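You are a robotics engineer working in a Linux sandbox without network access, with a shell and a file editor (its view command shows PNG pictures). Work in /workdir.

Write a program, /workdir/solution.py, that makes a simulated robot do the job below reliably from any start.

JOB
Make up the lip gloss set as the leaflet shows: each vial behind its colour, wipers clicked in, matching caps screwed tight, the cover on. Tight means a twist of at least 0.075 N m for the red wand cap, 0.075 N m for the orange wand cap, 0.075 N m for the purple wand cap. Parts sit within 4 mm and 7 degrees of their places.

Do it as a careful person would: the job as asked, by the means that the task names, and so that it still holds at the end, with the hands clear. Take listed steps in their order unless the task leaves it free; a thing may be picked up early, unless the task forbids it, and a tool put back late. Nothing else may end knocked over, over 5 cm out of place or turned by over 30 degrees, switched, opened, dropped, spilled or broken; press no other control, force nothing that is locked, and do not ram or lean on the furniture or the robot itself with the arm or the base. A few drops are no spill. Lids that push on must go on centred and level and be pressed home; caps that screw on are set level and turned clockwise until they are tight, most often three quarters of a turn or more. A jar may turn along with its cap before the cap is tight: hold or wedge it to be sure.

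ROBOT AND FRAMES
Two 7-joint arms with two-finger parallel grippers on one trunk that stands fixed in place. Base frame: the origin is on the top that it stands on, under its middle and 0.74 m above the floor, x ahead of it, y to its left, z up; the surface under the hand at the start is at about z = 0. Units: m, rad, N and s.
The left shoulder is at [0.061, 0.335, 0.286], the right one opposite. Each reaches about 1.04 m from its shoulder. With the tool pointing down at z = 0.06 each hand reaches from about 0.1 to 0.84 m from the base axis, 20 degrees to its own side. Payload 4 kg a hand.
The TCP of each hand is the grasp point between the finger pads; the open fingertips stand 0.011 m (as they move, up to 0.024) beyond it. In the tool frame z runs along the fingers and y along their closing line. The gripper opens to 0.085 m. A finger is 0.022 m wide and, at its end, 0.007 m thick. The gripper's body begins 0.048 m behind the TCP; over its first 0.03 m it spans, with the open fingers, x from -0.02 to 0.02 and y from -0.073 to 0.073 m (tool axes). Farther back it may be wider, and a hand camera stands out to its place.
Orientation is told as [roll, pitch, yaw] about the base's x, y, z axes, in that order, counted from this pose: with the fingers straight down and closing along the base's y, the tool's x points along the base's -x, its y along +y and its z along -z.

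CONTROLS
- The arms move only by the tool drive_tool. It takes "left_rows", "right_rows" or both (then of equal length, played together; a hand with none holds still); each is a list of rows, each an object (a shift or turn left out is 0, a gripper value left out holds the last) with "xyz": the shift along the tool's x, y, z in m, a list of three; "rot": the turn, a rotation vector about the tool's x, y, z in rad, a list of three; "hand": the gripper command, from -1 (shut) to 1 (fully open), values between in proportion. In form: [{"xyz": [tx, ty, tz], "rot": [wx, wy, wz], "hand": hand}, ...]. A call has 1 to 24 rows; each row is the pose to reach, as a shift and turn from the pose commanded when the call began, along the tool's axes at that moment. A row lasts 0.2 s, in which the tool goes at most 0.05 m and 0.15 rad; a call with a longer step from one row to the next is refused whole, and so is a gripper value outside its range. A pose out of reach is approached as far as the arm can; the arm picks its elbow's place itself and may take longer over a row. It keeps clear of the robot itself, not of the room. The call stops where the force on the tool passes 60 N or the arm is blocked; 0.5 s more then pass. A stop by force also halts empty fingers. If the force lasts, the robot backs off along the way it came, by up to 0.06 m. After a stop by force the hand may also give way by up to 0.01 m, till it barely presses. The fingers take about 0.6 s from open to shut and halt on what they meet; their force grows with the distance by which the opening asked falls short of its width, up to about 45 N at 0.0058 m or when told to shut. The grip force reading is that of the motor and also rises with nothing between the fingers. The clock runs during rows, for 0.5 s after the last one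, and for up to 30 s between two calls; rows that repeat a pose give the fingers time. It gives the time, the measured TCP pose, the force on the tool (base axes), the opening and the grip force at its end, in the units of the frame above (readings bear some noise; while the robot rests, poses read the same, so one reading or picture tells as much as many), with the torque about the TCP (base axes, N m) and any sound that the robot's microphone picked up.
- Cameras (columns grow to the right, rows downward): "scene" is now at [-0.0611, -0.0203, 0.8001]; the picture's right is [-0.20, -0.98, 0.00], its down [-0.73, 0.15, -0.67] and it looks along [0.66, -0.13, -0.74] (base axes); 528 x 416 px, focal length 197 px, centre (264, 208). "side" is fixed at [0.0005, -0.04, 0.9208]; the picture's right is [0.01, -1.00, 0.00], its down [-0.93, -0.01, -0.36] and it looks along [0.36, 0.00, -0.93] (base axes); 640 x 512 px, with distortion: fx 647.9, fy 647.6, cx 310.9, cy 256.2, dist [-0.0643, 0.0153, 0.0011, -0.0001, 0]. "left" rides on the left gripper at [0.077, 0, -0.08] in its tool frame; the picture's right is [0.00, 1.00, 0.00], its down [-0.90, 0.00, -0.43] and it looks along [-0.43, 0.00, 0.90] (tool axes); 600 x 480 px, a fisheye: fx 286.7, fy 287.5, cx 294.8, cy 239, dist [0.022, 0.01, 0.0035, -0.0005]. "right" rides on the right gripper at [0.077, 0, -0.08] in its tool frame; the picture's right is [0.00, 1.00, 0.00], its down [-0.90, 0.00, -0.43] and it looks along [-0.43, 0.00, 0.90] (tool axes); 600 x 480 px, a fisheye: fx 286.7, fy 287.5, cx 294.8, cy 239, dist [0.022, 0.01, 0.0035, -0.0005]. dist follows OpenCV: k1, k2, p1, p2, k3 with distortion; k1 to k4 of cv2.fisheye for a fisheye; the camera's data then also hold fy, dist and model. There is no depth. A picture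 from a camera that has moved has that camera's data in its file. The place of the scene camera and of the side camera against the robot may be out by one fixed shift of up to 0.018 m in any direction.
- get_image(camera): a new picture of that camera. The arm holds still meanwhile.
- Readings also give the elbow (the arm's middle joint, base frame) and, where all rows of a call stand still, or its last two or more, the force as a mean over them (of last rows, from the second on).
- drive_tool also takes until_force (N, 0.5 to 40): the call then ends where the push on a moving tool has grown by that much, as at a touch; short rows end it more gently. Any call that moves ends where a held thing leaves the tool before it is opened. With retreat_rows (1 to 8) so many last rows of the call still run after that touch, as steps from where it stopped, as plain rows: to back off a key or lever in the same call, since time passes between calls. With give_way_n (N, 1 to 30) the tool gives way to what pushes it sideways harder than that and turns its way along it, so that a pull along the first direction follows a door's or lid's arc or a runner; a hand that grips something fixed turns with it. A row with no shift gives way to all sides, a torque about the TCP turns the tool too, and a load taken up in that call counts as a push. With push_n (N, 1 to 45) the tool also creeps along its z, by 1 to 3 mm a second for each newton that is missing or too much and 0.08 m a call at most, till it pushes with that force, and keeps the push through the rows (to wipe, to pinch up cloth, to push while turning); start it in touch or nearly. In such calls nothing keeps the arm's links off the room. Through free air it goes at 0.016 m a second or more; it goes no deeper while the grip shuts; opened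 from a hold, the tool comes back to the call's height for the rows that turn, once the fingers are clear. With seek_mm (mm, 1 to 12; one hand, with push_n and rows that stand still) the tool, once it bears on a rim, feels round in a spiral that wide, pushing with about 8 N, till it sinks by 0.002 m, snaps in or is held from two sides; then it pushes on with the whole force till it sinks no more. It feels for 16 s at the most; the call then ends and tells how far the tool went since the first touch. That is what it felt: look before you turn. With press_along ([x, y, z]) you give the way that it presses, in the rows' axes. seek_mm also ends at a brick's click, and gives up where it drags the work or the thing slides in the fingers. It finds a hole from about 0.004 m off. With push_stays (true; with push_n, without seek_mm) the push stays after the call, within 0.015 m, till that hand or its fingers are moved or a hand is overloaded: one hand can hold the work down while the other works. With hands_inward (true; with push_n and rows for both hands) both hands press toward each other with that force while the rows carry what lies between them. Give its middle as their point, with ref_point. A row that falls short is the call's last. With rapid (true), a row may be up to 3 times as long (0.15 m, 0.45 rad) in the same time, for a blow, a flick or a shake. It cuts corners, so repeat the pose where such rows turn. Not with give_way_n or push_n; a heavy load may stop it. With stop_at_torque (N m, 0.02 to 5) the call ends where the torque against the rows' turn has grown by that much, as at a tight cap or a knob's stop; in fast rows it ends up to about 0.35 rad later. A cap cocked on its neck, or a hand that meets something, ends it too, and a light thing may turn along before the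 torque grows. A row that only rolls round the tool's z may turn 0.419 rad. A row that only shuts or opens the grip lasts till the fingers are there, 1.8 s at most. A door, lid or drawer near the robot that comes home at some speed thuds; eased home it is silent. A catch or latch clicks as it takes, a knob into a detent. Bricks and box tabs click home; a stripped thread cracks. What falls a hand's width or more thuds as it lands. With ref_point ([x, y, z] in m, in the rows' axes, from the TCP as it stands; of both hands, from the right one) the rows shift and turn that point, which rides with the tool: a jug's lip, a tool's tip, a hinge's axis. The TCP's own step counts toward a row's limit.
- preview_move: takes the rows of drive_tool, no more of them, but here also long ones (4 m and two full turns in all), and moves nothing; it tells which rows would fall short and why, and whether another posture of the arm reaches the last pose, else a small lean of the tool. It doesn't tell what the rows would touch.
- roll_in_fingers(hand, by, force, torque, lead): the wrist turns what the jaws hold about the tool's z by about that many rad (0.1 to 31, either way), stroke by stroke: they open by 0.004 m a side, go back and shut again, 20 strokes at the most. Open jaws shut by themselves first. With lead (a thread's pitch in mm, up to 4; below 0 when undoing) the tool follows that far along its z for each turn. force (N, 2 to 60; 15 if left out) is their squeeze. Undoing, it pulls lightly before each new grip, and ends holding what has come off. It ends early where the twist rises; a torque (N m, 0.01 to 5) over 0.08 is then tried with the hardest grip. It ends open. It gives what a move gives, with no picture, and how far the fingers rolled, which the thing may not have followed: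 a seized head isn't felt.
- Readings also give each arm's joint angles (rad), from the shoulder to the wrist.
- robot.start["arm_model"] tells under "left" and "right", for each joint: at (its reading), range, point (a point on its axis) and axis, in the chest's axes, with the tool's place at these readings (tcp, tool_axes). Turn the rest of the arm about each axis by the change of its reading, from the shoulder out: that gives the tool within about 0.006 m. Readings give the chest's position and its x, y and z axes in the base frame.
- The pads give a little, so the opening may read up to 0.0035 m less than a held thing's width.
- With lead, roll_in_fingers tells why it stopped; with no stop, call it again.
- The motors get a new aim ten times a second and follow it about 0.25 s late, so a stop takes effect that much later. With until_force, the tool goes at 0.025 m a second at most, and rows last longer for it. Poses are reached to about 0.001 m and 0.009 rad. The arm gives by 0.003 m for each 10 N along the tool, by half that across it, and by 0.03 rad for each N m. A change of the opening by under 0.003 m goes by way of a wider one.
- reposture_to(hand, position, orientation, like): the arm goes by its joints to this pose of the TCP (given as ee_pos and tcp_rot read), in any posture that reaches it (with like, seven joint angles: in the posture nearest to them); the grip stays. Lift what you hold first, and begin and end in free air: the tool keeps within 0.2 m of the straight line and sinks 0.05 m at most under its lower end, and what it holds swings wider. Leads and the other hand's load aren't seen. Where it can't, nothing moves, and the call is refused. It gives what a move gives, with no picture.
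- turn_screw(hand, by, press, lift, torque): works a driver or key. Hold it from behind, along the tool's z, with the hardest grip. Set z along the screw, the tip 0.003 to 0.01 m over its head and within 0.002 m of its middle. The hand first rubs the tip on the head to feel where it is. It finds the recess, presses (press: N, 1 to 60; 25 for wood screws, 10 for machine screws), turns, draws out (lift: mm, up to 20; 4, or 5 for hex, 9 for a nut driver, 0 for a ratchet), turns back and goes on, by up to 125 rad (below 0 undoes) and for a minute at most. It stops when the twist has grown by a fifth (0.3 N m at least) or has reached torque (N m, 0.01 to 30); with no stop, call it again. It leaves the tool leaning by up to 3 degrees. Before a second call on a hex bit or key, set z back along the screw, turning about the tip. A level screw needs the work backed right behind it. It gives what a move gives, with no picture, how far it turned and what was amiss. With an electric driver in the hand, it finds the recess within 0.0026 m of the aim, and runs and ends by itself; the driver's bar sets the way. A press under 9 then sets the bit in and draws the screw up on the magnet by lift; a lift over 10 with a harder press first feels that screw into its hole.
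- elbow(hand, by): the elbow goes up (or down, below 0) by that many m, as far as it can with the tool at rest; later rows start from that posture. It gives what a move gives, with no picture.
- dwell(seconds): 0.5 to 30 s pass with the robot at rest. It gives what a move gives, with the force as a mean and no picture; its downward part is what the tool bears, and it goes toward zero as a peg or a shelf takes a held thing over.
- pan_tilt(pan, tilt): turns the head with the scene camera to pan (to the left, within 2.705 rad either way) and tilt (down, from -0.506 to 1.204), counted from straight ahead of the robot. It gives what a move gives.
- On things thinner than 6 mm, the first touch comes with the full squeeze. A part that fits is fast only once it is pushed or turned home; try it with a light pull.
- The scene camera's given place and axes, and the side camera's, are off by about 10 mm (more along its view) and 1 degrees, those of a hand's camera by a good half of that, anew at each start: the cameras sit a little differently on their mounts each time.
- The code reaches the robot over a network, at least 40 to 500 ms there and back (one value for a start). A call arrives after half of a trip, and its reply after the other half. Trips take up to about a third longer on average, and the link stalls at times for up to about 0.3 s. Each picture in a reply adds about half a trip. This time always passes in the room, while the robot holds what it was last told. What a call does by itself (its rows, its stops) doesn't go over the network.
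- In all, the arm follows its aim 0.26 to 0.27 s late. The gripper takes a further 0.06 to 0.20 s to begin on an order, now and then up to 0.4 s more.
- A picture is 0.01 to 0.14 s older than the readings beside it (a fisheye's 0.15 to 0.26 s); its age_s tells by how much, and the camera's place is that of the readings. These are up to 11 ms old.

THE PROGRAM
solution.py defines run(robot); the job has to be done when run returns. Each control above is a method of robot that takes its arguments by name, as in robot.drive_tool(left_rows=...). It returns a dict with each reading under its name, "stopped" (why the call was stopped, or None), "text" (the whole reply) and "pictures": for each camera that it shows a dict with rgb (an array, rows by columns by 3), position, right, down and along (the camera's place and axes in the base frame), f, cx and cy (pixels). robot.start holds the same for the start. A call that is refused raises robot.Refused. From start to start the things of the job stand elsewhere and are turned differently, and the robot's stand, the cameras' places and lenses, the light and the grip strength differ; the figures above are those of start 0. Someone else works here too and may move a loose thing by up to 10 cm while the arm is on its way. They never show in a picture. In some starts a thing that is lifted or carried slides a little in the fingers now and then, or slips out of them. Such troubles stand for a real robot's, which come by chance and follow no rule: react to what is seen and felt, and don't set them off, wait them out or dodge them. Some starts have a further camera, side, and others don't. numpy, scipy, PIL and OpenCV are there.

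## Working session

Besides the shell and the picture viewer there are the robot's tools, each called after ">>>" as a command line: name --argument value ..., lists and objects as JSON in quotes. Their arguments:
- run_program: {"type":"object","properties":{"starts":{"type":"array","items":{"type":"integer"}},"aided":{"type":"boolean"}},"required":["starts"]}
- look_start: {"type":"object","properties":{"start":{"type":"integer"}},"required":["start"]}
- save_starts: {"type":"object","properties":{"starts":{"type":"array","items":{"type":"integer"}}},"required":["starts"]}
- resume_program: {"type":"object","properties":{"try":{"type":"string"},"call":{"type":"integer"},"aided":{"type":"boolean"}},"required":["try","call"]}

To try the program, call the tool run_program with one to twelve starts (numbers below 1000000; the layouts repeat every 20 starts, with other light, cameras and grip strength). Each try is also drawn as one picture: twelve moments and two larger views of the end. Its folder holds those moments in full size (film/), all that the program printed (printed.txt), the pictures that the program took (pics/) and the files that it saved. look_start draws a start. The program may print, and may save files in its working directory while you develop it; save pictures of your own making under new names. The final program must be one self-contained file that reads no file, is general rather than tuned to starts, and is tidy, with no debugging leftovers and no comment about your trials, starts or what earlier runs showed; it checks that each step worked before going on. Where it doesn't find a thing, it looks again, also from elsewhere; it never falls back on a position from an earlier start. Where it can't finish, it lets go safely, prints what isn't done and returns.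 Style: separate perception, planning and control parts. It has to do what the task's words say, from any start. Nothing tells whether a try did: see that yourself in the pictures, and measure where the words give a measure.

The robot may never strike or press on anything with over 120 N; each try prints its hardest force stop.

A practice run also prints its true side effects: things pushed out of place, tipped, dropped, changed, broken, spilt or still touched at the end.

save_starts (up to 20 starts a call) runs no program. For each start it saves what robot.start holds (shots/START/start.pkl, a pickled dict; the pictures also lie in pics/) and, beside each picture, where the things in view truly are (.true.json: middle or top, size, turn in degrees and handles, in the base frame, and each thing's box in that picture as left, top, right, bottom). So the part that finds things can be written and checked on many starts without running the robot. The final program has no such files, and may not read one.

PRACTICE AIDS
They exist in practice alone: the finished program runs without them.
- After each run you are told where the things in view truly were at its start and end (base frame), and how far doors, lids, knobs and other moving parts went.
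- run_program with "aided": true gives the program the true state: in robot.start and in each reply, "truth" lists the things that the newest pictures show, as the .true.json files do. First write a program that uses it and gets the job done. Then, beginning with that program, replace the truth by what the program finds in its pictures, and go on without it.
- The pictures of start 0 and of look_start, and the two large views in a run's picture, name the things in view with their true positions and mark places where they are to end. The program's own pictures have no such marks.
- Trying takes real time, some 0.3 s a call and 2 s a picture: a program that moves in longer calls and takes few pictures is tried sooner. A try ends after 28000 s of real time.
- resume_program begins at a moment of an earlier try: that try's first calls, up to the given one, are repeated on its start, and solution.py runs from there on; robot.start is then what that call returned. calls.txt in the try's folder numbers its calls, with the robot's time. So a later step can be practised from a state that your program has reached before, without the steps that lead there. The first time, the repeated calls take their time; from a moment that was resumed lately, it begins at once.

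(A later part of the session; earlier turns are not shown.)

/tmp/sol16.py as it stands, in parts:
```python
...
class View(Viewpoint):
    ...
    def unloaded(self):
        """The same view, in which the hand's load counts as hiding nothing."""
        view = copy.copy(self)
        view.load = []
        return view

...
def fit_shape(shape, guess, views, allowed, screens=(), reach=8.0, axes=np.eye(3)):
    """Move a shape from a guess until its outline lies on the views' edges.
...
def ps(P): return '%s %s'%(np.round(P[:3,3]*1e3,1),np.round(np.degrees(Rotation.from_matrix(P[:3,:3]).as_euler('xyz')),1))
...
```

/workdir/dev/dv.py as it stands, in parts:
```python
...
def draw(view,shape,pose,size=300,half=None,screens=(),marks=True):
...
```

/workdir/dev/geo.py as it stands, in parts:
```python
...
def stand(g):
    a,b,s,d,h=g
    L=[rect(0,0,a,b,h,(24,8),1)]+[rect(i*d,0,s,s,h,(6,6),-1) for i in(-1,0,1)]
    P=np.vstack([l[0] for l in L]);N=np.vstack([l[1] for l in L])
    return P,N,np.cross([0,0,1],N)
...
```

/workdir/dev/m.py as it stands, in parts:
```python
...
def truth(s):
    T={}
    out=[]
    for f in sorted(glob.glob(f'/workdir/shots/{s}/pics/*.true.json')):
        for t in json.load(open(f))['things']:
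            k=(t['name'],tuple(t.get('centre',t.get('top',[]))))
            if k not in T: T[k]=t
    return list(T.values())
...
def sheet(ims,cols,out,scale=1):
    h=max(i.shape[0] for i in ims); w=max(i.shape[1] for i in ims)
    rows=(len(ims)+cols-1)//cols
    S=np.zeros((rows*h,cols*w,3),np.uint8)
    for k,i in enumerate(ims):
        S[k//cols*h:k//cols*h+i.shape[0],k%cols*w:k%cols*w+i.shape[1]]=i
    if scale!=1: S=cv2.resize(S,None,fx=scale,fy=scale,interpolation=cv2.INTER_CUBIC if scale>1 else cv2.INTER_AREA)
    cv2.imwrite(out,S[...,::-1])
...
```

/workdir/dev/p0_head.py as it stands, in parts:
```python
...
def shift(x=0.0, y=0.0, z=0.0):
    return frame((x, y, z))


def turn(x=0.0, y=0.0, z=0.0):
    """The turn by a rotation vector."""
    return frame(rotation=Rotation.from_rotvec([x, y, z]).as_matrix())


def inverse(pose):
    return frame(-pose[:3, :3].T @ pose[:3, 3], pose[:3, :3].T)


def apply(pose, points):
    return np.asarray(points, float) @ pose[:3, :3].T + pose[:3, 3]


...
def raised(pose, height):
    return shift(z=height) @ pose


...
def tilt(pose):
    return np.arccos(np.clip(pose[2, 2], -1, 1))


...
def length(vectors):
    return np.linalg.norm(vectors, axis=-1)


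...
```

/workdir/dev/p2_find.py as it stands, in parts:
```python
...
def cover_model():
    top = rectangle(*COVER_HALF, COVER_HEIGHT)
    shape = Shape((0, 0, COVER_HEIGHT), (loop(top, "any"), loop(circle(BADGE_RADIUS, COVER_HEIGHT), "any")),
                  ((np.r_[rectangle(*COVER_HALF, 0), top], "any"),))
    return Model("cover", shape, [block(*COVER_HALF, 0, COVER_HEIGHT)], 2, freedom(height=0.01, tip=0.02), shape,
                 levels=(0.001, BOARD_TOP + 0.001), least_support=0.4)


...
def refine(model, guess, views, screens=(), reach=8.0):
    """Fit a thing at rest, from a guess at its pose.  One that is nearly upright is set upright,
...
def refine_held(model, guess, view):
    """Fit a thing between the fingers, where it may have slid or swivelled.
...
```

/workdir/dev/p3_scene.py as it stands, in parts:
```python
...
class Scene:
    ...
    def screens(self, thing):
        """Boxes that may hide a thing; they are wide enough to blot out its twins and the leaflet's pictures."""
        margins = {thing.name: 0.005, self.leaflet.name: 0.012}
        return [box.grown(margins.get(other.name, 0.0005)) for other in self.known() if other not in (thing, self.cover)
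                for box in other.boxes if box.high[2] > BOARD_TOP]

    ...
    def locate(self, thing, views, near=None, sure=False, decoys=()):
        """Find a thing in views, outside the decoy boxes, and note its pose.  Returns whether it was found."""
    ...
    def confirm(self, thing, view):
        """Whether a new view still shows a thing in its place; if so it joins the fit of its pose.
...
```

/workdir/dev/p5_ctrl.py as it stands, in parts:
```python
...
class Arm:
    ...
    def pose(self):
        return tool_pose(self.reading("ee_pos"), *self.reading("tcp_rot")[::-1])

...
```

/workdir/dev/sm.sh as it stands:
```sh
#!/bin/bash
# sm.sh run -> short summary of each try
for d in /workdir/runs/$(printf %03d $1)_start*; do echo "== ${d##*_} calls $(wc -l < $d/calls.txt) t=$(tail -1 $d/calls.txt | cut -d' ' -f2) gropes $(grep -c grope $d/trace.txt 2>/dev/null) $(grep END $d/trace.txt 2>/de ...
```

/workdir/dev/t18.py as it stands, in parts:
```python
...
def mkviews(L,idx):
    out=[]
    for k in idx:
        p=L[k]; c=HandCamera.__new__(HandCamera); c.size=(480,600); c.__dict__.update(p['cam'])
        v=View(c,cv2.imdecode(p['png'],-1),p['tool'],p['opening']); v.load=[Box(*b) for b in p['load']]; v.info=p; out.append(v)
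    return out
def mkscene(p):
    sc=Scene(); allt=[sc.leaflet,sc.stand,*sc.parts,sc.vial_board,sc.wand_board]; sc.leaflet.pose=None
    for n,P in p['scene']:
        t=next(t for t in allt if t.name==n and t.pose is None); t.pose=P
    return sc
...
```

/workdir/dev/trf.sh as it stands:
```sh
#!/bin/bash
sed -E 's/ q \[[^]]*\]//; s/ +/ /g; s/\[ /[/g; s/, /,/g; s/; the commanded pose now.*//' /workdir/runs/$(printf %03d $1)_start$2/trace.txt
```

```bash
cd /workdir/dev; ./sm.sh 18 0; for s in 20 28; do ./trf.sh 18 $s | grep -B2 -A8 "SETBACK the wiper" | grep -E "LOC|CONF|SETB" | cut -c1-150; done; echo; ./trf.sh 18 20 | awk '/fit_cap/{f=1} f' | grep -vE "reposture|move>glide|look PIC" | head -64 | cut -c1-230
```

```text
== start20 calls 516 t=1299.8 gropes 0 END real 1734 cpu 174 mem 385
== start21 calls 414 t=1049.9 gropes 0 END real 1521 cpu 99 mem 365
== start28 calls 455 t=1132.9 gropes 0 END real 1581 cpu 103 mem 365
== start31 calls 556 t=1516.8 gropes 0 END real 2024 cpu 120 mem 394
== start35 calls 427 t=1174.7 gropes 0 END real 1542 cpu 93 mem 363
== start36 calls 429 t=1091.5 gropes 0 END real 1556 cpu 105 mem 364
 CONF wiper False sup 0.00/48 [347.7 245.1 9.4] [-0. -0. -0.] 
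 SETBACK the wiper is no longer where it was
 LOC wiper [58,59] True sup 1.00 0.4s [380.1 182.3 9.5] [0. -0. -0.] 
 CONF wiper False sup 0.00/48 [253.9 224.2 9. ] [0. -0. 0.] 
 SETBACK the wiper is no longer where it was
 LOC wiper [43,44] True sup 1.00 0.4s [307.1 214.1 9. ] [0. -0. -0.] 

 LOC red cap [95,96] True sup 0.96 0.1s [300. -256.8 64. ] [0. 0. -0.] 
#305 t=745 fit_cap>take>set_opening R [300. -256.3 138. ] [0.002,0.0,-2.62] F [-0.2,0.3,0.2] T [0.02,-0.01,0.0] w 37.1 0.0 | 
#306 t=747 fit_cap>take>descend>glide {'until_force': 4} R [299.7 -257.3 131.6] [0.002,0.0,-2.62] F [-0.1,0.4,-0.4] T [0.01,0.0,-0.02] w 37.1 0.0 | 
 CONF red cap True sup 0.84/31 [299.9 -256.7 64. ] [0. 0. -0.] 
#308 t=750 fit_cap>take>descend>glide {'until_force': 4} R [300.7 -257.4 95.3] [0.002,0.0,-2.62] F [0.2,0.2,-0.2] T [0.02,0.02,-0.01] w 37.1 0.1 | 
#309 t=751 fit_cap>take>settle R [299.8 -256.3 96.3] [0.002,0.0,-2.62] F [-1.6,0.3,-0.3] T [0.0,-0.03,-0.03] w 37.1 0.0 | 
#310 t=752 fit_cap>take>grasp>squeeze>set_opening R [299.8 -256.3 96.2] [0.002,0.0,-2.62] F [0.8,0.2,0.5] T [0.03,-0.03,-0.01] w 22.1 21.7 | 
#311 t=754 fit_cap>take>glide R [298. -256.4 114.7] [0.002,0.0,-2.62] F [-0.2,0.9,-0.6] T [-0.01,0.0,0.01] w 22.1 21.7 | 
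#314 t=764 fit_cap>insert>hover>feel {'until_force': 4} R [465.1 -0.7 182.6] [0.0,-0.002,2.62] F [0.3,0.3,-1.0] T [-0.02,0.03,0.02] w 22.1 21.2 | 
 HELD red cap sup 0.88/48 moved [-0. 0. -0.2] [0. 0. 0.] 
 CONF stand False sup 0.60/147 [431.1 26.3 0. ] [0. 0. 142.7] 
 LOC stand [99,100] True sup 0.72 1.6s [430.3 26.6 0. ] [0. 0. 142.7] 
#322 t=787 fit_cap>insert>hover>feel {'until_force': 4} R [464.2 1.1 182.8] [-0.002,-0.002,2.618] F [0.3,0.4,-0.5] T [0.0,0.01,0.0] w 22.5 21.6 | 
 HELD red cap sup 0.61/70 moved [-0. 0.1 0. ] [0. 0. 0.] 
 CONF stand True sup 0.58/153 [430.3 26.6 0. ] [0. 0. 142.7] 
#324 t=789 fit_cap>insert>lower>feel {'until_force': 4} R [463. 1. 172.6] [-0.002,-0.002,2.618] F [0.1,-0.2,-0.4] T [0.0,-0.01,0.0] w 22.5 21.4 | 
#325 t=790 fit_cap>insert>lower>settle R [464.9 0.9 172.3] [0.005,0.003,2.618] F [-0.5,0.3,-0.3] T [-0.01,0.0,0.01] w 22.5 21.2 | 
#326 t=791 fit_cap>insert>lower>settle R [463.2 1.8 172.4] [0.005,0.003,2.618] F [-0.1,0.1,-0.4] T [-0.02,0.02,-0.01] w 22.5 21.8 | 
#327 t=792 fit_cap>insert>lower>settle R [463.5 0.9 172.3] [0.005,0.003,2.618] F [-0.1,1.1,0.1] T [-0.02,-0.03,-0.04] w 22.5 21.3 | 
#328 t=793 fit_cap>insert>lower>settle R [464.3 1.3 172.3] [0.005,0.003,2.618] F [0.0,-0.1,-0.3] T [-0.01,0.02,-0.01] w 22.5 20.8 | 
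#329 t=796 fit_cap>insert>lower>feel {'until_force': 4} R [464.9 1. 122.4] [0.005,0.003,2.618] F [1.7,0.5,0.3] T [-0.02,0.0,0.01] w 22.5 21.8 | 
#330 t=798 fit_cap>insert>lower>settle R [463.6 1. 122.5] [0.005,0.003,2.618] F [0.0,0.4,-0.1] T [-0.02,0.02,0.0] w 22.5 21.7 | 
#331 t=800 fit_cap>insert>lower>feel {'until_force': 4.0} R [464.2 1.4 111. ] [0.005,0.003,2.618] F [-0.6,-0.2,-0.2] T [0.01,0.01,0.02] w 22.5 21.8 | stopped in row 11 (right hand): the force on the tool changed by as much as was 
#332 t=802 fit_cap>insert>let_go>release>set_opening R [464.2 1.4 110.9] [0.005,0.003,2.618] F [0.0,-0.4,-0.4] T [0.02,-0.01,0.0] w 32.8 0.0 | 
 LOC stand [102,103] True sup 0.73 1.4s [430.5 26.4 0. ] [0. 0. 142.6] 
 LOC red cap [102,103] True sup 0.93 0.2s [464. 0.8 78.2] [0. 0. -30.] 
#339 t=816 fit_cap>reach_onto>set_opening R [463.9 1. 149.6] [0.002,-0.002,-1.455] F [-0.4,-1.0,0.3] T [0.0,-0.02,-0.01] w 32.4 0.1 | 
#340 t=818 fit_cap>reach_onto>descend>glide {'until_force': 4} R [464.1 0.2 141.2] [-0.005,-0.002,-1.456] F [-1.0,-0.9,-0.2] T [0.02,0.01,0.02] w 32.4 0.0 | 
 CONF stand True sup 0.92/184 [430.5 26.4 0. ] [0. 0. 142.7] 
#342 t=820 fit_cap>descend>glide {'until_force': 4} R [463.4 0.3 116.2] [-0.007,-0.002,-1.455] F [0.3,-0.2,0.1] T [-0.04,0.01,-0.02] w 32.4 0.0 | 
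#343 t=821 fit_cap>settle R [464.5 0.4 115.5] [-0.005,-0.002,-1.456] F [0.3,-0.7,0.1] T [-0.01,-0.01,0.0] w 32.4 0.1 | 
#344 t=878 fit_cap>spin {'by': 16.0,'force': 15.0,'torque': 0.1,'lead': 2.0} R [464.7 0.8 112.3] [-0.005,-0.012,2.739] F [-0.4,0.1,-0.5] T [-0.02,-0.03,0.02] w 32.5 0.2 | fingers rolled: 12.392 / strokes: 6 / stopped: the twist at
#345 t=878 fit_cap>tighten>squeeze>set_opening R [464.7 0.9 112.3] [-0.005,-0.012,2.739] F [0.3,0.4,-0.2] T [0.0,-0.01,0.03] w 21.7 25.9 | 
#346 t=880 fit_cap>tighten>squeeze>set_opening R [464.7 0.8 112.3] [-0.005,-0.012,2.739] F [-0.5,0.6,0.8] T [-0.01,-0.01,0.05] w 21.7 18.8 | 
#347 t=881 fit_cap>tighten {'push_n': 8} R [465. 1.1 112.1] [-0.005,-0.012,2.721] F [-2.5,-1.5,8.6] T [-0.07,0.13,0.03] w 21.7 18.6 | 
#348 t=882 fit_cap>tighten {'push_n': 8} R [465.1 1. 112.1] [-0.004,-0.014,2.698] F [-3.2,-2.4,7.6] T [-0.1,0.07,0.06] w 21.7 18.3 | 
#349 t=883 fit_cap>tighten {'push_n': 8} R [465. 0.7 112.1] [-0.005,-0.012,2.677] F [-1.0,-2.0,6.5] T [-0.1,-0.06,0.19] w 21.7 18.8 | 
#350 t=884 fit_cap>tighten>twist R [465. 0.7 112.1] [-0.005,-0.012,2.677] F [-1.6,-2.7,7.2] T [-0.07,0.0,0.17] w 21.7 18.4 | 
#351 t=885 fit_cap>tighten>twist R [465. 0.7 112.1] [-0.005,-0.012,2.677] F [-0.9,-1.8,6.2] T [-0.09,-0.01,0.16] w 21.7 18.1 | 
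#352 t=886 fit_cap>tighten>twist R [465. 0.7 112.1] [-0.005,-0.012,2.677] F [0.0,-2.3,7.2] T [-0.09,-0.03,0.15] w 21.7 18.7 | 
#353 t=887 fit_cap>tighten>twist R [465. 0.7 112.1] [-0.005,-0.012,2.676] F [-1.5,-1.7,6.9] T [-0.06,-0.03,0.18] w 21.7 18.9 | 
#354 t=888 fit_cap>tighten>twist R [465. 0.7 112.1] [-0.005,-0.012,2.676] F [0.2,-1.9,7.0] T [-0.07,0.0,0.14] w 21.7 18.4 | 
#355 t=889 fit_cap>tighten>twist R [464.9 0.7 112.1] [-0.005,-0.012,2.676] F [-1.1,-2.2,7.4] T [-0.1,-0.03,0.15] w 21.7 18.5 | 
#356 t=891 fit_cap>set_opening R [464.8 0.6 112.2] [-0.005,-0.012,2.679] F [0.5,0.9,0.0] T [0.02,-0.01,-0.01] w 32.2 0.1 | 
 LOC stand [105,106] True sup 0.77 1.3s [430.5 26.3 0. ] [0. 0. 142.3] 
 LOC red cap [105,106] True sup 0.98 0.2s [463.6 0. 71.3] [-0. 0. -30.4] 
 SETBACK the red cap is not screwed down tight
 LOC stand [107,108] True sup 0.80 0.2s [430. 26.1 0. ] [0. 0. 141.9] 
 LOC red cap [107,108] True sup 0.93 0.2s [463.8 0.3 72.6] [0. 0. -30.4] 
#366 t=910 fit_cap>reach_onto>set_opening R [463.9 0.4 150.1] [0.002,-0.002,-1.454] F [0.1,-0.9,-0.2] T [-0.01,0.01,0.0] w 32.2 0.0 | 
#367 t=911 fit_cap>reach_onto>descend>glide {'until_force': 4} R [463.9 0.5 140.1] [0.002,-0.002,-1.454] F [0.9,0.1,-0.7] T [0.0,0.02,0.01] w 32.2 0.0 | 
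 CONF stand True sup 0.94/187 [430.1 26.1 0. ] [0. 0. 142.1] 
#369 t=914 fit_cap>descend>glide {'until_force': 4} R [463.2 0.3 116.2] [0.002,-0.002,-1.454] F [0.6,0.0,0.5] T [0.02,0.01,-0.01] w 32.2 0.0 | 
#370 t=925 fit_cap>spin {'by': 16.0,'force': 15.0,'torque': 0.1,'lead': 2.0} R [463.5 0.8 116.1] [-0.003,-0.002,-1.553] F [0.1,-0.1,0.0] T [0.02,0.0,-0.01] w 32.6 0.1 | fingers rolled: 0.035 / strokes: 2 / stopped: the twist at th
#371 t=927 fit_cap>tighten>squeeze>set_opening R [463.5 0.8 116.2] [-0.003,-0.002,-1.553] F [-0.2,-0.5,-0.4] T [-0.02,0.01,0.02] w 22.1 21.5 | 
#372 t=928 fit_cap>tighten {'push_n': 8} R [463.8 1.3 115.6] [-0.004,-0.002,-1.578] F [-2.3,-0.9,10.9] T [-0.11,0.11,-0.01] w 22.1 21.7 | 
#373 t=929 fit_cap>tighten {'push_n': 8} R [463.8 1.1 115.6] [-0.004,0.0,-1.593] F [-3.0,-0.5,8.9] T [-0.04,0.12,0.07] w 22.1 21.7 | 
#374 t=930 fit_cap>tighten {'push_n': 8} R [463.9 1. 115.6] [-0.005,-0.002,-1.616] F [-3.0,-2.0,9.8] T [-0.11,0.12,0.06] w 22.1 21.9 | 
#375 t=931 fit_cap>tighten {'push_n': 8} R [463.9 1.3 115.6] [-0.006,-0.002,-1.635] F [-2.4,-1.9,8.8] T [-0.1,0.05,0.23] w 22.1 21.6 | 
#376 t=932 fit_cap>tighten>twist R [463.8 1.1 115.6] [-0.004,0.0,-1.635] F [-1.8,-0.7,6.3] T [-0.01,0.03,0.21] w 22.1 21.6 | 
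#377 t=933 fit_cap>tighten>twist R [463.8 1.1 115.6] [-0.004,0.0,-1.635] F [-2.2,-0.5,7.6] T [0.0,0.06,0.19] w 22.1 21.5 | 
#378 t=934 fit_cap>tighten>twist R [463.8 1.1 115.6] [-0.004,0.0,-1.635] F [-2.3,0.0,6.8] T [-0.04,0.03,0.23] w 22.1 21.3 | 
#379 t=935 fit_cap>tighten>twist R [463.8 1.1 115.6] [-0.004,0.0,-1.637] F [-2.1,-0.5,6.4] T [-0.05,0.08,0.16] w 22.1 21.1 | 
#380 t=936 fit_cap>tighten>twist R [463.8 1.1 115.6] [-0.004,0.0,-1.637] F [-2.5,0.7,7.4] T [-0.02,0.09,0.22] w 22.1 21.3 | 
```

```bash
cd /workdir/dev; ./trf.sh 18 31 | awk '/fit_cover/{f=1} f' | grep -vE "look_at>move>reposture|move>glide|look_at>look" | head -50 | cut -c1-260
```

```text
 LOC cover [92,93] True sup 0.82 0.2s [328.5 -213.9 9.1] [0.1 -2.6 -83.6] 
#406 t=1160 fit_cover>take>move>reposture R [327.6 -209.6 150.9] [0.002,-0.045,-1.456] F [-0.1,-0.1,0.0] T [0.02,0.0,-0.03] w 32.4 0.1 | 
#407 t=1162 fit_cover>take>set_opening R [327.5 -209.9 150.8] [0.002,-0.045,-1.457] F [-0.4,0.3,0.2] T [0.01,0.0,-0.01] w 60.4 0.2 | 
#408 t=1164 fit_cover>take>descend>glide {'until_force': 4} R [328. -209.9 142.2] [0.002,-0.045,-1.457] F [-0.1,0.5,0.6] T [0.01,0.01,0.03] w 60.4 0.1 | 
#409 fit_cover>take>look PIC 94
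 CONF cover True sup 0.61/294 [328.5 -213.4 8.8] [-0. -2.3 -83.6] 
#410 t=1168 fit_cover>take>descend>glide {'until_force': 4} R [328. -210.4 97.7] [0.002,-0.045,-1.457] F [-0.2,-0.9,0.3] T [-0.01,0.0,-0.02] w 60.4 0.0 | 
#411 t=1170 fit_cover>take>grasp>squeeze>set_opening R [328.2 -210.3 97.9] [0.002,-0.045,-1.457] F [0.9,0.5,0.7] T [-0.01,-0.01,-0.01] w 42.6 26.7 | 
#412 t=1172 fit_cover>take>glide R [328.7 -210.8 118.3] [0.002,-0.045,-1.457] F [-0.5,0.9,-0.4] T [-0.01,0.0,0.01] w 42.6 27.1 | 
#414 t=1177 fit_cover>insert>hover>move>reposture R [306.3 18.8 215.9] [0.003,-0.007,-0.862] F [0.1,0.9,-1.3] T [-0.05,0.0,0.03] w 42.6 27.3 | 
#415 t=1179 fit_cover>insert>hover>feel {'until_force': 4} R [305.3 17.4 207.3] [-0.002,-0.002,-0.864] F [0.6,-0.6,-1.2] T [-0.01,0.0,0.01] w 42.6 27.5 | 
#416 fit_cover>insert>hover>look PIC 95
 HELD cover sup 0.55/304 moved [-0.1 0.5 -13. ] [0.1 0.1 -0.1] 
 CONF stand True sup 0.94/186 [305.4 18.6 0. ] [0. 0. 130.6] 
#417 t=1182 fit_cover>insert>lower>feel {'until_force': 4} R [304.3 17.3 210.7] [-0.002,-0.002,-0.864] F [1.2,0.3,-0.8] T [0.0,-0.01,0.01] w 42.6 27.4 | 
#418 t=1183 fit_cover>insert>lower>settle R [306.9 17.3 209.9] [-0.004,-0.002,-0.864] F [0.3,0.2,-1.2] T [0.0,0.0,0.02] w 42.6 27.0 | 
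#419 t=1184 fit_cover>insert>lower>settle R [305.4 18.8 210.7] [-0.002,-0.002,-0.855] F [0.2,0.6,-2.1] T [-0.01,-0.01,0.0] w 42.6 27.0 | 
#420 t=1185 fit_cover>insert>lower>settle R [306.2 17.2 208.8] [-0.003,-0.002,-0.857] F [0.1,-0.1,-0.2] T [0.02,-0.01,-0.01] w 42.6 27.6 | 
#421 t=1187 fit_cover>insert>lower>settle R [305.5 17.5 211.1] [-0.003,-0.002,-0.856] F [0.0,-0.9,-1.4] T [-0.02,0.03,-0.01] w 42.6 27.5 | 
#422 t=1192 fit_cover>insert>lower>feel {'until_force': 4} R [304.3 17.6 136.7] [-0.003,-0.002,-0.856] F [0.1,-0.5,-0.5] T [-0.02,0.0,-0.02] w 42.6 27.6 | 
#423 t=1193 fit_cover>insert>lower>settle R [306.5 18.5 136.4] [-0.004,-0.002,-0.857] F [-0.2,0.3,-0.5] T [0.04,0.02,0.02] w 42.6 27.4 | 
#424 t=1194 fit_cover>insert>lower>settle R [306.8 17.5 136.1] [-0.004,-0.002,-0.857] F [0.3,-0.2,-1.5] T [0.02,-0.01,-0.01] w 42.6 27.2 | 
#425 t=1196 fit_cover>insert>lower>settle R [305.7 17.4 135.7] [-0.003,-0.002,-0.855] F [0.2,-0.4,-0.3] T [-0.01,0.0,0.01] w 42.6 27.5 | 
#426 t=1201 fit_cover>insert>lower>feel {'until_force': 10} R [305.3 17.6 106.3] [0.004,-0.009,-0.859] F [3.4,0.9,0.5] T [-0.01,-0.28,-0.1] w 42.6 27.4 | 
#428 t=1205 fit_cover>insert>hover>feel {'until_force': 4} R [305.9 17.9 220.2] [-0.003,-0.002,-0.855] F [-0.4,-1.2,-1.7] T [-0.04,-0.02,0.03] w 42.6 27.4 | 
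#429 fit_cover>insert>hover>look PIC 96
 HELD cover sup 0.52/303 moved [-0.2 -0.1 -1. ] [-0. 0.1 0.2] 
 CONF stand True sup 0.92/185 [305.2 18.4 0. ] [0. 0. 130.9] 
#430 t=1209 fit_cover>insert>lower>feel {'until_force': 4} R [305.6 17.3 210.8] [-0.003,-0.002,-0.855] F [0.2,-0.1,-0.8] T [0.02,0.03,0.02] w 42.6 27.6 | 
#431 t=1214 fit_cover>insert>lower>feel {'until_force': 4} R [305.5 17.5 137.9] [-0.003,-0.002,-0.855] F [-0.5,0.6,-0.8] T [0.02,0.0,-0.03] w 42.6 27.8 | 
#432 t=1219 fit_cover>insert>lower>feel {'until_force': 10} R [305.5 17.6 107.7] [-0.005,-0.005,-0.857] F [0.2,-1.0,-1.2] T [-0.09,-0.05,-0.03] w 42.6 27.5 | 
 SETBACK the cover does not go in
#434 t=1224 put_back>set_down>move>reposture R [327.4 -209.9 232.5] [0.0,-0.049,-1.459] F [0.0,0.5,-1.3] T [0.0,0.0,0.05] w 42.6 27.8 | 
#435 t=1230 put_back>set_down>lower>feel {'until_force': 4} R [327.7 -209.7 143.8] [0.0,-0.049,-1.466] F [0.1,0.2,-0.7] T [0.0,-0.01,-0.02] w 42.6 27.2 | 
#436 t=1232 put_back>set_down>lower>feel {'until_force': 4} R [327.8 -209.6 119.6] [0.0,-0.049,-1.466] F [-0.6,-0.3,-1.5] T [0.03,-0.05,0.0] w 42.6 27.3 | 
#437 t=1236 put_back>set_down>lower>feel {'until_force': 4.0} R [327.2 -210.1 103.9] [0.0,-0.049,-1.466] F [-0.6,0.1,-0.3] T [-0.03,0.01,0.0] w 42.6 27.7 | 
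#438 t=1237 put_back>set_down>let_go>release>set_opening R [327.5 -209.9 104.1] [0.0,-0.049,-1.466] F [-0.9,-0.7,0.1] T [0.0,-0.01,0.0] w 56.9 0.1 | 
 LOC cover [97,98] True sup 0.68 2.3s [326.9 -213.6 1. ] [0. 0. -84.2] 
#444 t=1256 fit_cover>take>move>reposture R [326.6 -214.1 146.7] [0.002,-0.005,-1.47] F [0.2,0.5,-1.1] T [0.01,0.02,0.0] w 56.9 0.0 | 
#445 t=1258 fit_cover>take>set_opening R [326.6 -214.1 146.8] [0.002,-0.005,-1.47] F [-0.2,-0.1,1.0] T [0.02,-0.03,0.01] w 60.8 0.1 | 
#446 t=1260 fit_cover>take>descend>glide {'until_force': 4} R [327.6 -213.6 131.3] [0.002,0.004,-1.47] F [1.0,-0.4,0.0] T [0.02,0.0,0.02] w 60.8 0.1 | 
#447 fit_cover>take>look PIC 99
 CONF cover True sup 0.57/297 [327.2 -213.6 1.5] [0. -0. -84.2] 
#448 t=1264 fit_cover>take>descend>glide {'until_force': 4} R [327.3 -212.5 91. ] [0.002,0.003,-1.468] F [-0.3,-0.3,0.0] T [-0.01,0.02,0.0] w 60.8 0.1 | 
#449 t=1265 fit_cover>take>settle R [327.7 -213.7 91. ] [0.002,0.003,-1.47] F [0.1,-0.3,0.4] T [0.0,-0.01,-0.02] w 60.8 0.1 | 
#450 t=1267 fit_cover>take>grasp>squeeze>set_opening R [327.7 -214.2 91.2] [-0.003,0.004,-1.468] F [0.4,1.1,0.0] T [-0.04,-0.04,0.02] w 42.6 27.0 | 
#451 t=1269 fit_cover>take>glide R [327.3 -214.4 112.3] [-0.002,0.005,-1.468] F [0.0,0.1,-1.1] T [0.01,0.01,0.02] w 42.6 27.8 | 
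#453 t=1275 fit_cover>insert>hover>move>reposture R [305.4 18.6 216.6] [0.0,0.002,-0.855] F [0.2,-0.7,-0.5] T [0.01,0.01,-0.03] w 42.6 28.4 | 
#454 t=1276 fit_cover>insert>hover>feel {'until_force': 4} R [306.4 16.9 207.8] [0.002,0.002,-0.857] F [0.0,-0.4,-1.4] T [0.01,-0.02,-0.03] w 42.6 27.7 | 
#455 fit_cover>insert>hover>look PIC 100
```

```bash
cd /workdir/dev; ./trf.sh 18 20 | awk '/^#380 /{f=1} f' | grep -E "LOC stand|spin|tighten \{" | cut -c1-200 | sed -E "s/\{'by.*2.0\}//; s/\{'push_n': 8\}//" | head -40; cat > v2.py <<'E'
from t18 import *
L=log(18,31); m=cover_model(); ims=[]
for k in (95,100):
    v=mkviews(L,[k])[0].unloaded(); g=v.tool@v.info['held'][1]
    axes = turn(z=np.arctan2(-v.tool[0, 1], v.tool[1, 1]))[:3, :3]
    for sl in (0,-.004,.004,.008):
        f=fit_shape(m.bare,raised(g,-sl),[v],np.array([0.0001, 0.0001, 0.005, 0.002, 0.002, 0.002]),(),8,axes); print(k,sl,'%.2f'%f.support,ps(inverse(g)@f.pose))
    ims+= [draw(v,m.bare,g,size=500,half=240),draw(v,m.bare,f.pose,size=500,half=240)]
sheet(ims[:2],2,'../view/a.png')
E
python3 v2.py
```

```text
 LOC stand [110,111] True sup 0.63 1.4s [434.4 31.6 0. ] [0. 0. 130.9] 
 LOC stand [116,117] True sup 0.80 0.1s [434.9 31.8 0. ] [0. 0. 131.] 
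#418 t=1070 fit_cap>spin  R [435.2 31. 110.9] [0.002,0.0,2.824] F [0.1,0.4,0.5] T [0.02,0.01,0.03] w 32.9 0.0 | fingers rolled: 12.392 / strokes: 6 
#420 t=1072 fit_cap>tighten  R [435.9 31.3 110.9] [0.004,0.0,2.803] F [-1.1,-0.6,8.1] T [-0.11,0.12,0.01] w 22.1 17.7 | 
#421 t=1073 fit_cap>tighten  R [435.9 31.5 110.9] [0.005,-0.002,2.784] F [-2.1,-1.4,8.8] T [-0.14,0.13,0.08] w 22.1 17.7 | 
#422 t=1074 fit_cap>tighten  R [436. 31.3 110.9] [0.005,-0.002,2.763] F [-1.9,-0.9,7.9] T [-0.07,0.11,0.2] w 22.1 17.5 | 
 LOC stand [119,120] True sup 0.66 1.4s [435.1 30.5 0. ] [0. 0. 130.] 
 LOC stand [125,126] True sup 0.75 1.4s [435.1 31. 0. ] [0. 0. 129.9] 
#465 t=1212 fit_cap>spin  R [408.9 63.7 111.4] [-0.007,-0.003,2.892] F [0.7,-1.4,0.5] T [-0.02,0.0,-0.02] w 32.5 0.1 | fingers rolled: 12.392 / stro
#467 t=1214 fit_cap>tighten  R [409. 64.2 111.3] [-0.005,-0.003,2.873] F [-1.1,-1.7,10.2] T [-0.19,0.1,-0.03] w 22.3 21.4 | 
#468 t=1215 fit_cap>tighten  R [409.1 64.2 111.3] [-0.007,-0.003,2.853] F [-2.1,-0.7,7.5] T [-0.09,0.07,0.05] w 22.3 21.1 | 
#469 t=1216 fit_cap>tighten  R [409. 63.9 111.4] [-0.009,-0.003,2.829] F [-1.1,-0.6,6.1] T [-0.09,0.09,0.01] w 22.3 21.6 | 
#470 t=1217 fit_cap>tighten  R [409. 64. 111.3] [-0.006,-0.004,2.813] F [-2.0,-2.1,9.1] T [-0.12,0.12,0.13] w 22.3 21.6 | 
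 LOC stand [128,129] True sup 0.85 0.1s [434.1 30.9 0. ] [0. 0. 127.7] 
 LOC stand [134,135] False none 1.3s
95 0 0.47 [-0.3  -0.25 -2.98] [-0.   0.1  0.2]
95 -0.004 0.23 [0.15 0.4  2.06] [ 0.  -0.1 -0.3]
95 0.004 0.43 [-0.26 -0.28 -3.92] [-0.   0.1  0.1]
95 0.008 0.55 [ -0.1    0.52 -12.96] [ 0.1  0.1 -0.1]
100 0 0.37 [ 0.2  -0.36 -1.14] [-0.1 -0.   0.1]
100 -0.004 0.41 [0.09 0.06 4.16] [0.  0.  0.1]
100 0.004 0.53 [ 0.13  0.71 -6.09] [ 0.1 -0.  -0.2]
100 0.008 0.53 [ 0.11  0.72 -6.29] [ 0.1 -0.  -0.2]
```

View /workdir/view/a.png

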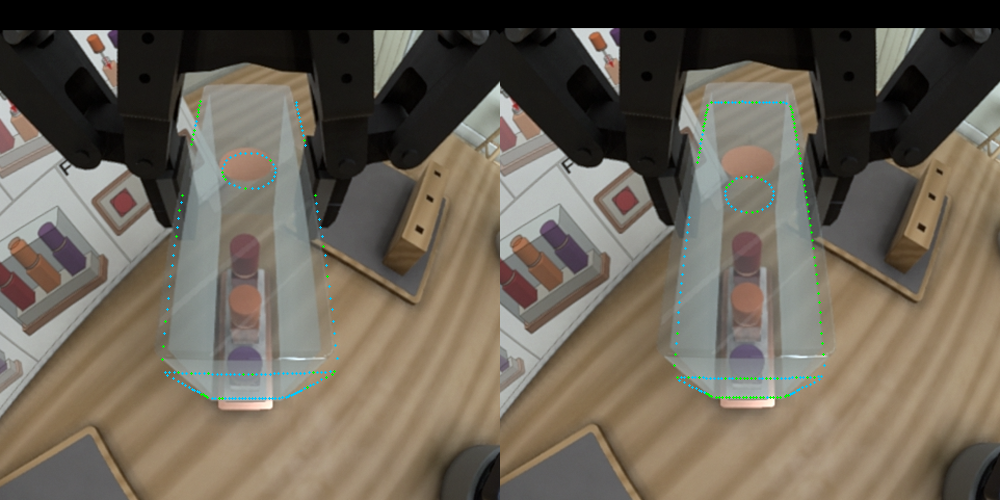

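```bash
cd /workdir/dev; ./trf.sh 18 20 | awk '/^#381 /{f=1} f' | head -10 | cut -c1-200;  ./trf.sh 18 20 | tail -22 | cut -c1-200; cat > v3.py <<'E'
from t18 import *
L=log(18,20); ims=[]
for k in (109,110,111,134,135):
    v=mkviews(L,[k])[0]; sc=mkscene(L[k]); ims.append(draw(v,sc.stand.model.standing,sc.stand.pose,size=380,half=150))
sheet(ims,5,'../view/a.png')
E
python3 v3.py
```

```text
#381 t=937 fit_cap>tighten>twist R [463.8 1. 115.6] [-0.004,0.0,-1.637] F [-2.2,-1.3,7.4] T [-0.05,0.04,0.22] w 22.1 20.7 | 
#382 t=939 fit_cap>set_opening R [463.7 0.9 115.6] [-0.004,0.0,-1.633] F [-0.9,-0.9,-0.2] T [-0.01,0.02,0.01] w 31.9 0.0 | 
#383 t=941 fit_cap>inspect>look_at>move>glide R [463.3 1. 148.4] [-0.003,0.002,-1.642] F [0.2,0.3,0.3] T [0.02,0.04,0.0] w 31.9 0.1 | 
#384 t=942 fit_cap>inspect>look_at>move>reposture R [464.1 -39.5 150. ] [-0.001,0.0,-1.569] F [-0.4,-0.5,0.1] T [-0.01,0.0,0.0] w 31.9 0.2 | 
#385 fit_cap>inspect>look_at>look PIC 110
#386 t=948 fit_cap>inspect>look_at>move>reposture R [424.4 -39.7 150.1] [-0.002,0.0,3.142] F [0.5,-0.3,-0.8] T [0.03,-0.01,0.04] w 31.9 0.0 | 
#387 fit_cap>inspect>look_at>look PIC 111
 LOC stand [110,111] True sup 0.63 1.4s [434.4 31.6 0. ] [0. 0. 130.9] 
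 LOC red cap [110,111] True sup 0.89 0.2s [462.6 -0.2 72.3] [0. -0. -41.3] 
#388 t=952 fit_cap>inspect>look_at>move>reposture R [296.7 -134.8 150.3] [-0.001,0.0,-3.142] F [0.0,0.0,0.4] T [0.0,-0.01,0.03] w 31.9 0.0 | 
 CONF stand True sup 0.92/194 [434.1 30.7 0. ] [0. 0. 127.6] 
#499 t=1267 fit_cover>insert>lower>feel {'until_force': 4} R [433.7 29.2 197.8] [-0.002,0.009,-0.909] F [-0.5,-0.5,-1.4] T [0.01,-0.02,-0.03] w 42.5 27.5 | 
#500 t=1268 fit_cover>insert>lower>settle R [434.8 31.9 198. ] [-0.002,0.009,-0.909] F [0.8,0.7,-0.3] T [0.03,0.03,0.01] w 42.5 26.9 | 
#501 t=1269 fit_cover>insert>lower>settle R [434.7 30.4 197.3] [-0.002,0.009,-0.909] F [-0.7,0.4,-1.6] T [0.05,0.02,0.0] w 42.5 26.9 | 
#502 t=1270 fit_cover>insert>lower>settle R [433.9 29.6 197.2] [0.0,0.009,-0.909] F [0.4,0.5,-1.3] T [-0.02,-0.02,0.02] w 42.5 27.6 | 
#503 t=1271 fit_cover>insert>lower>settle R [433.6 30.8 197. ] [-0.002,0.009,-0.909] F [-0.4,-0.9,-2.6] T [0.04,0.02,0.01] w 42.5 26.8 | 
#504 t=1276 fit_cover>insert>lower>feel {'until_force': 4} R [434.1 32.5 123.5] [-0.002,0.009,-0.909] F [-0.2,0.0,-0.7] T [-0.01,0.01,-0.03] w 42.5 27.1 | 
#505 t=1277 fit_cover>insert>lower>settle R [434. 30.2 123.8] [-0.002,0.009,-0.909] F [1.0,-0.9,0.3] T [0.02,-0.01,-0.01] w 42.5 27.2 | 
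#506 t=1278 fit_cover>insert>lower>settle R [434. 31.6 123.6] [-0.002,0.009,-0.909] F [0.5,-0.5,-1.1] T [0.0,0.0,-0.03] w 42.5 27.0 | 
#507 t=1279 fit_cover>insert>lower>settle R [435.1 30.5 123.2] [-0.002,0.009,-0.909] F [0.1,0.5,-0.9] T [-0.01,-0.01,-0.01] w 42.5 26.8 | 
#508 t=1280 fit_cover>insert>lower>settle R [434. 29.7 123.7] [0.0,0.009,-0.909] F [-0.2,-0.3,-1.0] T [-0.03,0.01,0.03] w 42.5 27.2 | 
#509 t=1285 fit_cover>insert>lower>feel {'until_force': 10} R [433.8 30.7 101.8] [0.0,0.005,-0.913] F [-0.2,0.8,1.2] T [0.07,0.07,-0.03] w 42.5 27.0 | stopped in row 21 (right hand): the force on the 
#510 t=1286 fit_cover>insert>let_go>release>set_opening R [433.7 30.6 101.7] [0.002,0.005,-0.913] F [-0.7,-0.1,-0.6] T [0.02,0.0,0.01] w 56.7 0.0 | 
#511 t=1288 fit_cover>inspect>look_at>move>glide R [434.6 29.9 147.4] [0.002,0.005,-0.913] F [-0.2,-0.2,-0.2] T [0.06,0.0,0.01] w 56.7 0.0 | 
#512 t=1291 fit_cover>inspect>look_at>move>reposture R [434.1 -9.4 146. ] [-0.002,0.003,-1.569] F [-0.2,-0.3,0.5] T [0.02,-0.02,-0.03] w 56.7 0.1 | 
#513 fit_cover>inspect>look_at>look PIC 134
#514 t=1295 fit_cover>inspect>look_at>move>reposture R [434.1 -9.1 146.3] [-0.004,-0.002,-2.616] F [0.7,0.1,0.1] T [0.0,0.0,-0.01] w 56.7 0.1 | 
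#515 fit_cover>inspect>look_at>look PIC 135
 LOC stand [134,135] False none 1.3s
 LOC cover [134,135] True sup 0.85 0.2s [434.1 30.7 11.6] [-0. 0. 127.9] 
#516 t=1300 withdraw>move>reposture R [310.1 -419.8 170.3] [-0.002,0.002,1.995] F [-0.5,-0.1,-0.1] T [-0.01,-0.01,-0.01] w 56.7 0.1 | 
END real 1734 cpu 174 mem 385
```

View /workdir/view/a.png

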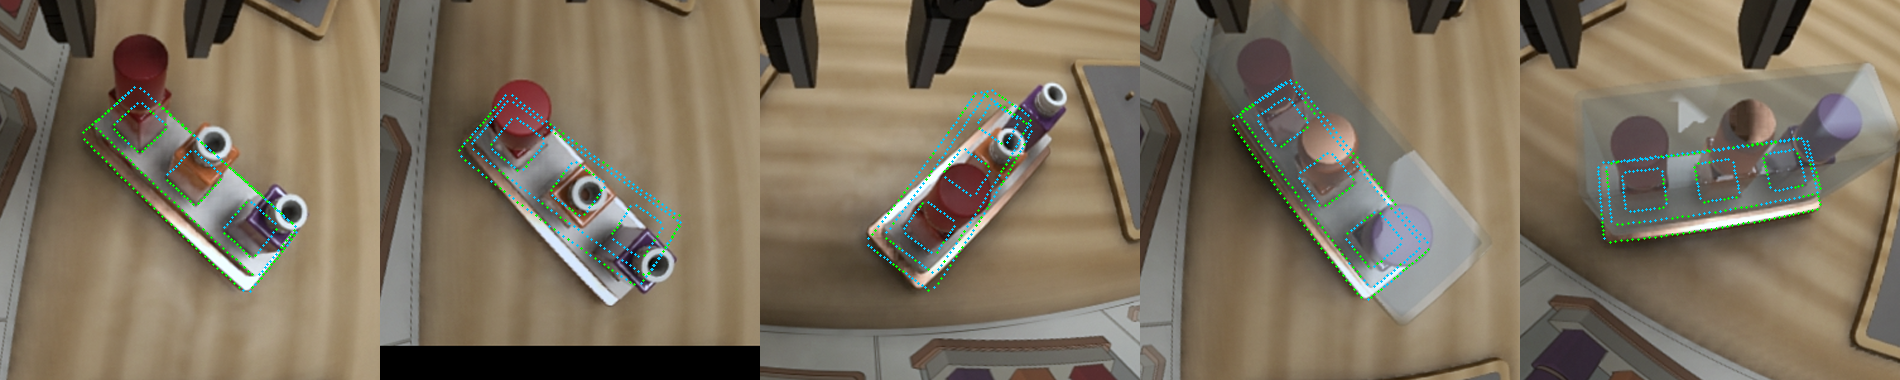

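```bash
cd /workdir/dev; cat > t19.py <<'E'
import re,glob,sys,numpy as np,collections
np.set_printoptions(linewidth=200,suppress=True,precision=2)
D=collections.defaultdict(list)
for f in sorted(glob.glob('/workdir/runs/%s_start*/trace.txt'%sys.argv[1])):
    for l in open(f):
        m=re.match(r'  (CONF|HELD|LOC) (?:red |orange |purple )?(\w+).*? sup (\d\.\d+)',l)
        if m: D[m[1],m[2]].append(float(m[3]))
        m=re.match(r'  LOC \w+ cap \[.*?\] True sup \S+ \S+ \[(.*?)\]',l)
        if m:
            z=float(m[1].split()[2])
            if 68<z<82: D['capz','low' if z<76 else 'rest'].append(z)
for k,v in sorted(D.items()): v=np.sort(v); print(k,len(v),v[:14],'med',np.median(v),'max',v[-3:])
E
python3 t19.py '01[5678]'; cat > t20.py <<'E'
# cover fits at rest and held, against the truth
from t18 import *
def run(pat):
  for d in sorted(glob.glob('/workdir/runs/%s_start*/'%pat)):
    if not os.path.exists(d+'log.pkl'): continue
    L=pickle.load(open(d+'log.pkl','rb')); s=int(d.split('start')[1][:-1])
    ks=[k for k,p in enumerate(L) if p['who'].startswith('fit_cover')]
    if len(ks)<4 or not L[ks[2]]['who'].endswith('take>look'): continue
    V=mkviews(L,ks[:4]); sc=mkscene(L[ks[0]]); c=sc.cover
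    t=[t for t in (L[ks[2]]['truth'] or truth(s%20)) if 'cover' in t['name']][0]
    sc.locate(c,V[:2]); f=refine(c.model,c.pose,V[:2],sc.screens(c),2); ok=sc.confirm(c,V[2])
    e=lambda P,t:np.round((apply(P,(0,0,.049))-t['centre'])@P[:3,:3]*1e3,1)
    out='%s sup %.2f %s err %s tilt %.1f/%s'%(d[-12:],f.support,ok,e(c.pose,t),np.degrees(tilt(c.pose)),t['tilt'])
    v=V[3].unloaded()
    if v.info['held']:
        g=v.tool@v.info['held'][1]; f=refine_held(c.model,g,v); out+=' | held %.2f %s'%(f.support,ps(inverse(g)@f.pose))
        for G in (raised(f.pose,.005),f.pose@shift(z=.08)@turn(y=.08)@shift(z=-.08)):
            f2=refine_held(c.model,G,v); out+=' re %.1f'%(1e3*length(f2.pose[:3,3]-f.pose[:3,3]))
    print(out,flush=True)
if __name__=='__main__': run(sys.argv[1])
E
OMP_NUM_THREADS=1 python3 t20.py '01[2-8]'
```

```text
('CONF', 'cap') 45 [0.56 0.61 0.65 0.67 0.7  0.72 0.73 0.74 0.77 0.79 0.81 0.82 0.82 0.82] med 0.86 max [1. 1. 1.]
('CONF', 'cover') 17 [0.31 0.57 0.59 0.61 0.75 0.76 0.77 0.82 0.87 0.88 0.88 0.89 0.89 0.91] med 0.87 max [0.92 0.92 0.92]
('CONF', 'stand') 284 [0.   0.   0.   0.24 0.34 0.42 0.45 0.47 0.47 0.5  0.56 0.58 0.6  0.6 ] med 0.82 max [1. 1. 1.]
('CONF', 'vial') 78 [0.45 0.49 0.51 0.64 0.65 0.68 0.73 0.76 0.79 0.8  0.81 0.82 0.82 0.82] med 0.95 max [1. 1. 1.]
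('CONF', 'wiper') 63 [0.   0.   0.46 0.62 0.62 0.79 0.81 0.9  0.91 0.92 0.92 0.92 0.94 0.96] med 1.0 max [1. 1. 1.]
('HELD', 'cap') 43 [0.54 0.58 0.6  0.61 0.62 0.62 0.62 0.66 0.68 0.69 0.69 0.7  0.71 0.73] med 0.81 max [0.92 0.93 0.94]
('HELD', 'cover') 17 [0.52 0.55 0.6  0.62 0.69 0.7  0.72 0.72 0.72 0.74 0.74 0.74 0.78 0.79] med 0.72 max [0.79 0.82 0.83]
('HELD', 'vial') 76 [0.24 0.24 0.26 0.31 0.35 0.42 0.48 0.5  0.52 0.52 0.53 0.53 0.57 0.62] med 0.87 max [0.98 0.98 0.98]
('HELD', 'wiper') 50 [0.65 0.67 0.68 0.68 0.68 0.68 0.72 0.72 0.72 0.73 0.73 0.73 0.74 0.74] med 0.805 max [0.96 0.98 0.98]
('LOC', 'cap') 222 [0.61 0.62 0.68 0.69 0.71 0.72 0.72 0.73 0.74 0.75 0.75 0.75 0.75 0.75] med 0.89 max [1. 1. 1.]
('LOC', 'cover') 91 [0.4  0.41 0.42 0.42 0.43 0.43 0.43 0.44 0.45 0.45 0.46 0.48 0.48 0.49] med 0.83 max [0.93 0.95 0.96]
('LOC', 'leaflet') 9 [0.66 0.69 0.74 0.78 0.78 0.79 0.84 0.85 0.88] med 0.78 max [0.84 0.85 0.88]
('LOC', 'stand') 248 [0.63 0.65 0.65 0.65 0.65 0.66 0.66 0.67 0.67 0.67 0.68 0.68 0.68 0.68] med 0.79 max [0.96 0.96 0.97]
('LOC', 'vial') 270 [0.5  0.52 0.55 0.55 0.57 0.59 0.62 0.63 0.63 0.63 0.68 0.69 0.69 0.7 ] med 0.89 max [0.99 0.99 0.99]
('LOC', 'wand') 24 [0.72 0.73 0.74 0.75 0.75 0.76 0.78 0.78 0.78 0.8  0.8  0.8  0.81 0.83] med 0.805 max [0.85 0.86 0.88]
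('LOC', 'wiper') 253 [0.68 0.69 0.71 0.71 0.73 0.76 0.76 0.77 0.77 0.78 0.8  0.81 0.81 0.84] med 1.0 max [1. 1. 1.]
('capz', 'low') 41 [71.3 71.6 71.6 71.7 71.9 71.9 71.9 72.1 72.2 72.2 72.3 72.3 72.3 72.3] med 72.6 max [73.8 74.  74.3]
('capz', 'rest') 40 [77.6 77.6 77.6 77.9 77.9 77.9 77.9 78.  78.  78.1 78.2 78.2 78.2 78.2] med 78.5 max [79.2 79.6 79.8]
/013_start0/ sup 0.74 True err [ 1.1 -0.7  1.2] tilt 0.0/0 | held 0.75 [-1.62 -0.52 -1.55] [-0.1 -0.2 -0.3] re 0.3 re 0.4
013_start13/ sup 0.89 True err [0.1 0.2 0. ] tilt 0.0/0 | held 0.73 [-0.3  -0.02  0.34] [ 0.   0.1 -0. ] re 0.1 re 0.2
016_start14/ sup 0.92 True err [-0.3  0.2  0. ] tilt 0.0/0 | held 0.70 [-0.11  0.13  0.25] [ 0.   0.1 -0.1] re 0.1 re 1.6
016_start17/ sup 0.87 True err [ 0.4  0.5 -0.3] tilt 0.0/0 | held 0.72 [-0.22  0.23 -2.12] [ 0.   0.1 -0.1] re 0.2 re 6.7
/016_start2/ sup 0.93 True err [ 0.5  0.1 -0.3] tilt 0.0/0 | held 0.69 [-0.02 -0.01  0.34] [-0.  0. -0.] re 0.0 re 1.9
/016_start3/ sup 0.93 True err [ 0.6 -0.5 -0.1] tilt 0.0/0 | held 0.74 [ 0.01 -0.19  0.37] [-0.   0.1 -0.1] re 0.1 re 2.2
/016_start4/ sup 0.96 True err [-0.   0.2 -0.6] tilt 0.0/0 | held 0.78 [ 0.01 -0.34  0.19] [-0.  -0.  -0.2] re 0.1 re 0.5
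/017_start7/ sup 0.93 True err [0.4 0.1 0.5] tilt 0.0/0
/017_start8/ sup 0.88 True err [-0.6 -0.3 -0.1] tilt 0.0/0
018_start20/ sup 0.81 True err [ 0.3 -0.2 -0.2] tilt 0.0/0 | held 0.83 [-0.06 -0.02  0.32] [0.  0.  0.1] re 0.0 re 0.1
018_start21/ sup 0.86 True err [ 0.5 -0.  -0.1] tilt 0.0/0 | held 0.74 [ 0.08 -0.16  0.39] [-0.   0.   0.1] re 0.1 re 6.6
018_start28/ sup 0.81 True err [-0.4 -0.4 -0.2] tilt 0.0/0 | held 0.72 [0.32 0.12 0.3 ] [0.  0.  0.1] re 0.2 re 0.7
018_start31/ sup 0.81 True err [-0.5  0.3 -0.3] tilt 2.3/0 | held 0.55 [ -0.1    0.52 -12.96] [ 0.1  0.1 -0.1] re 0.4 re 1.4
018_start35/ sup 0.93 True err [-0.3  0.  -0.1] tilt 0.0/0 | held 0.72 [0.11 0.05 0.48] [ 0.  -0.1  0.1] re 0.1 re 7.1
018_start36/ sup 0.93 True err [0.4 0.1 0.3] tilt 0.0/0 | held 0.82 [ 0.02 -0.15  0.84] [-0.  -0.1 -0. ] re 0.1 re 6.8
```

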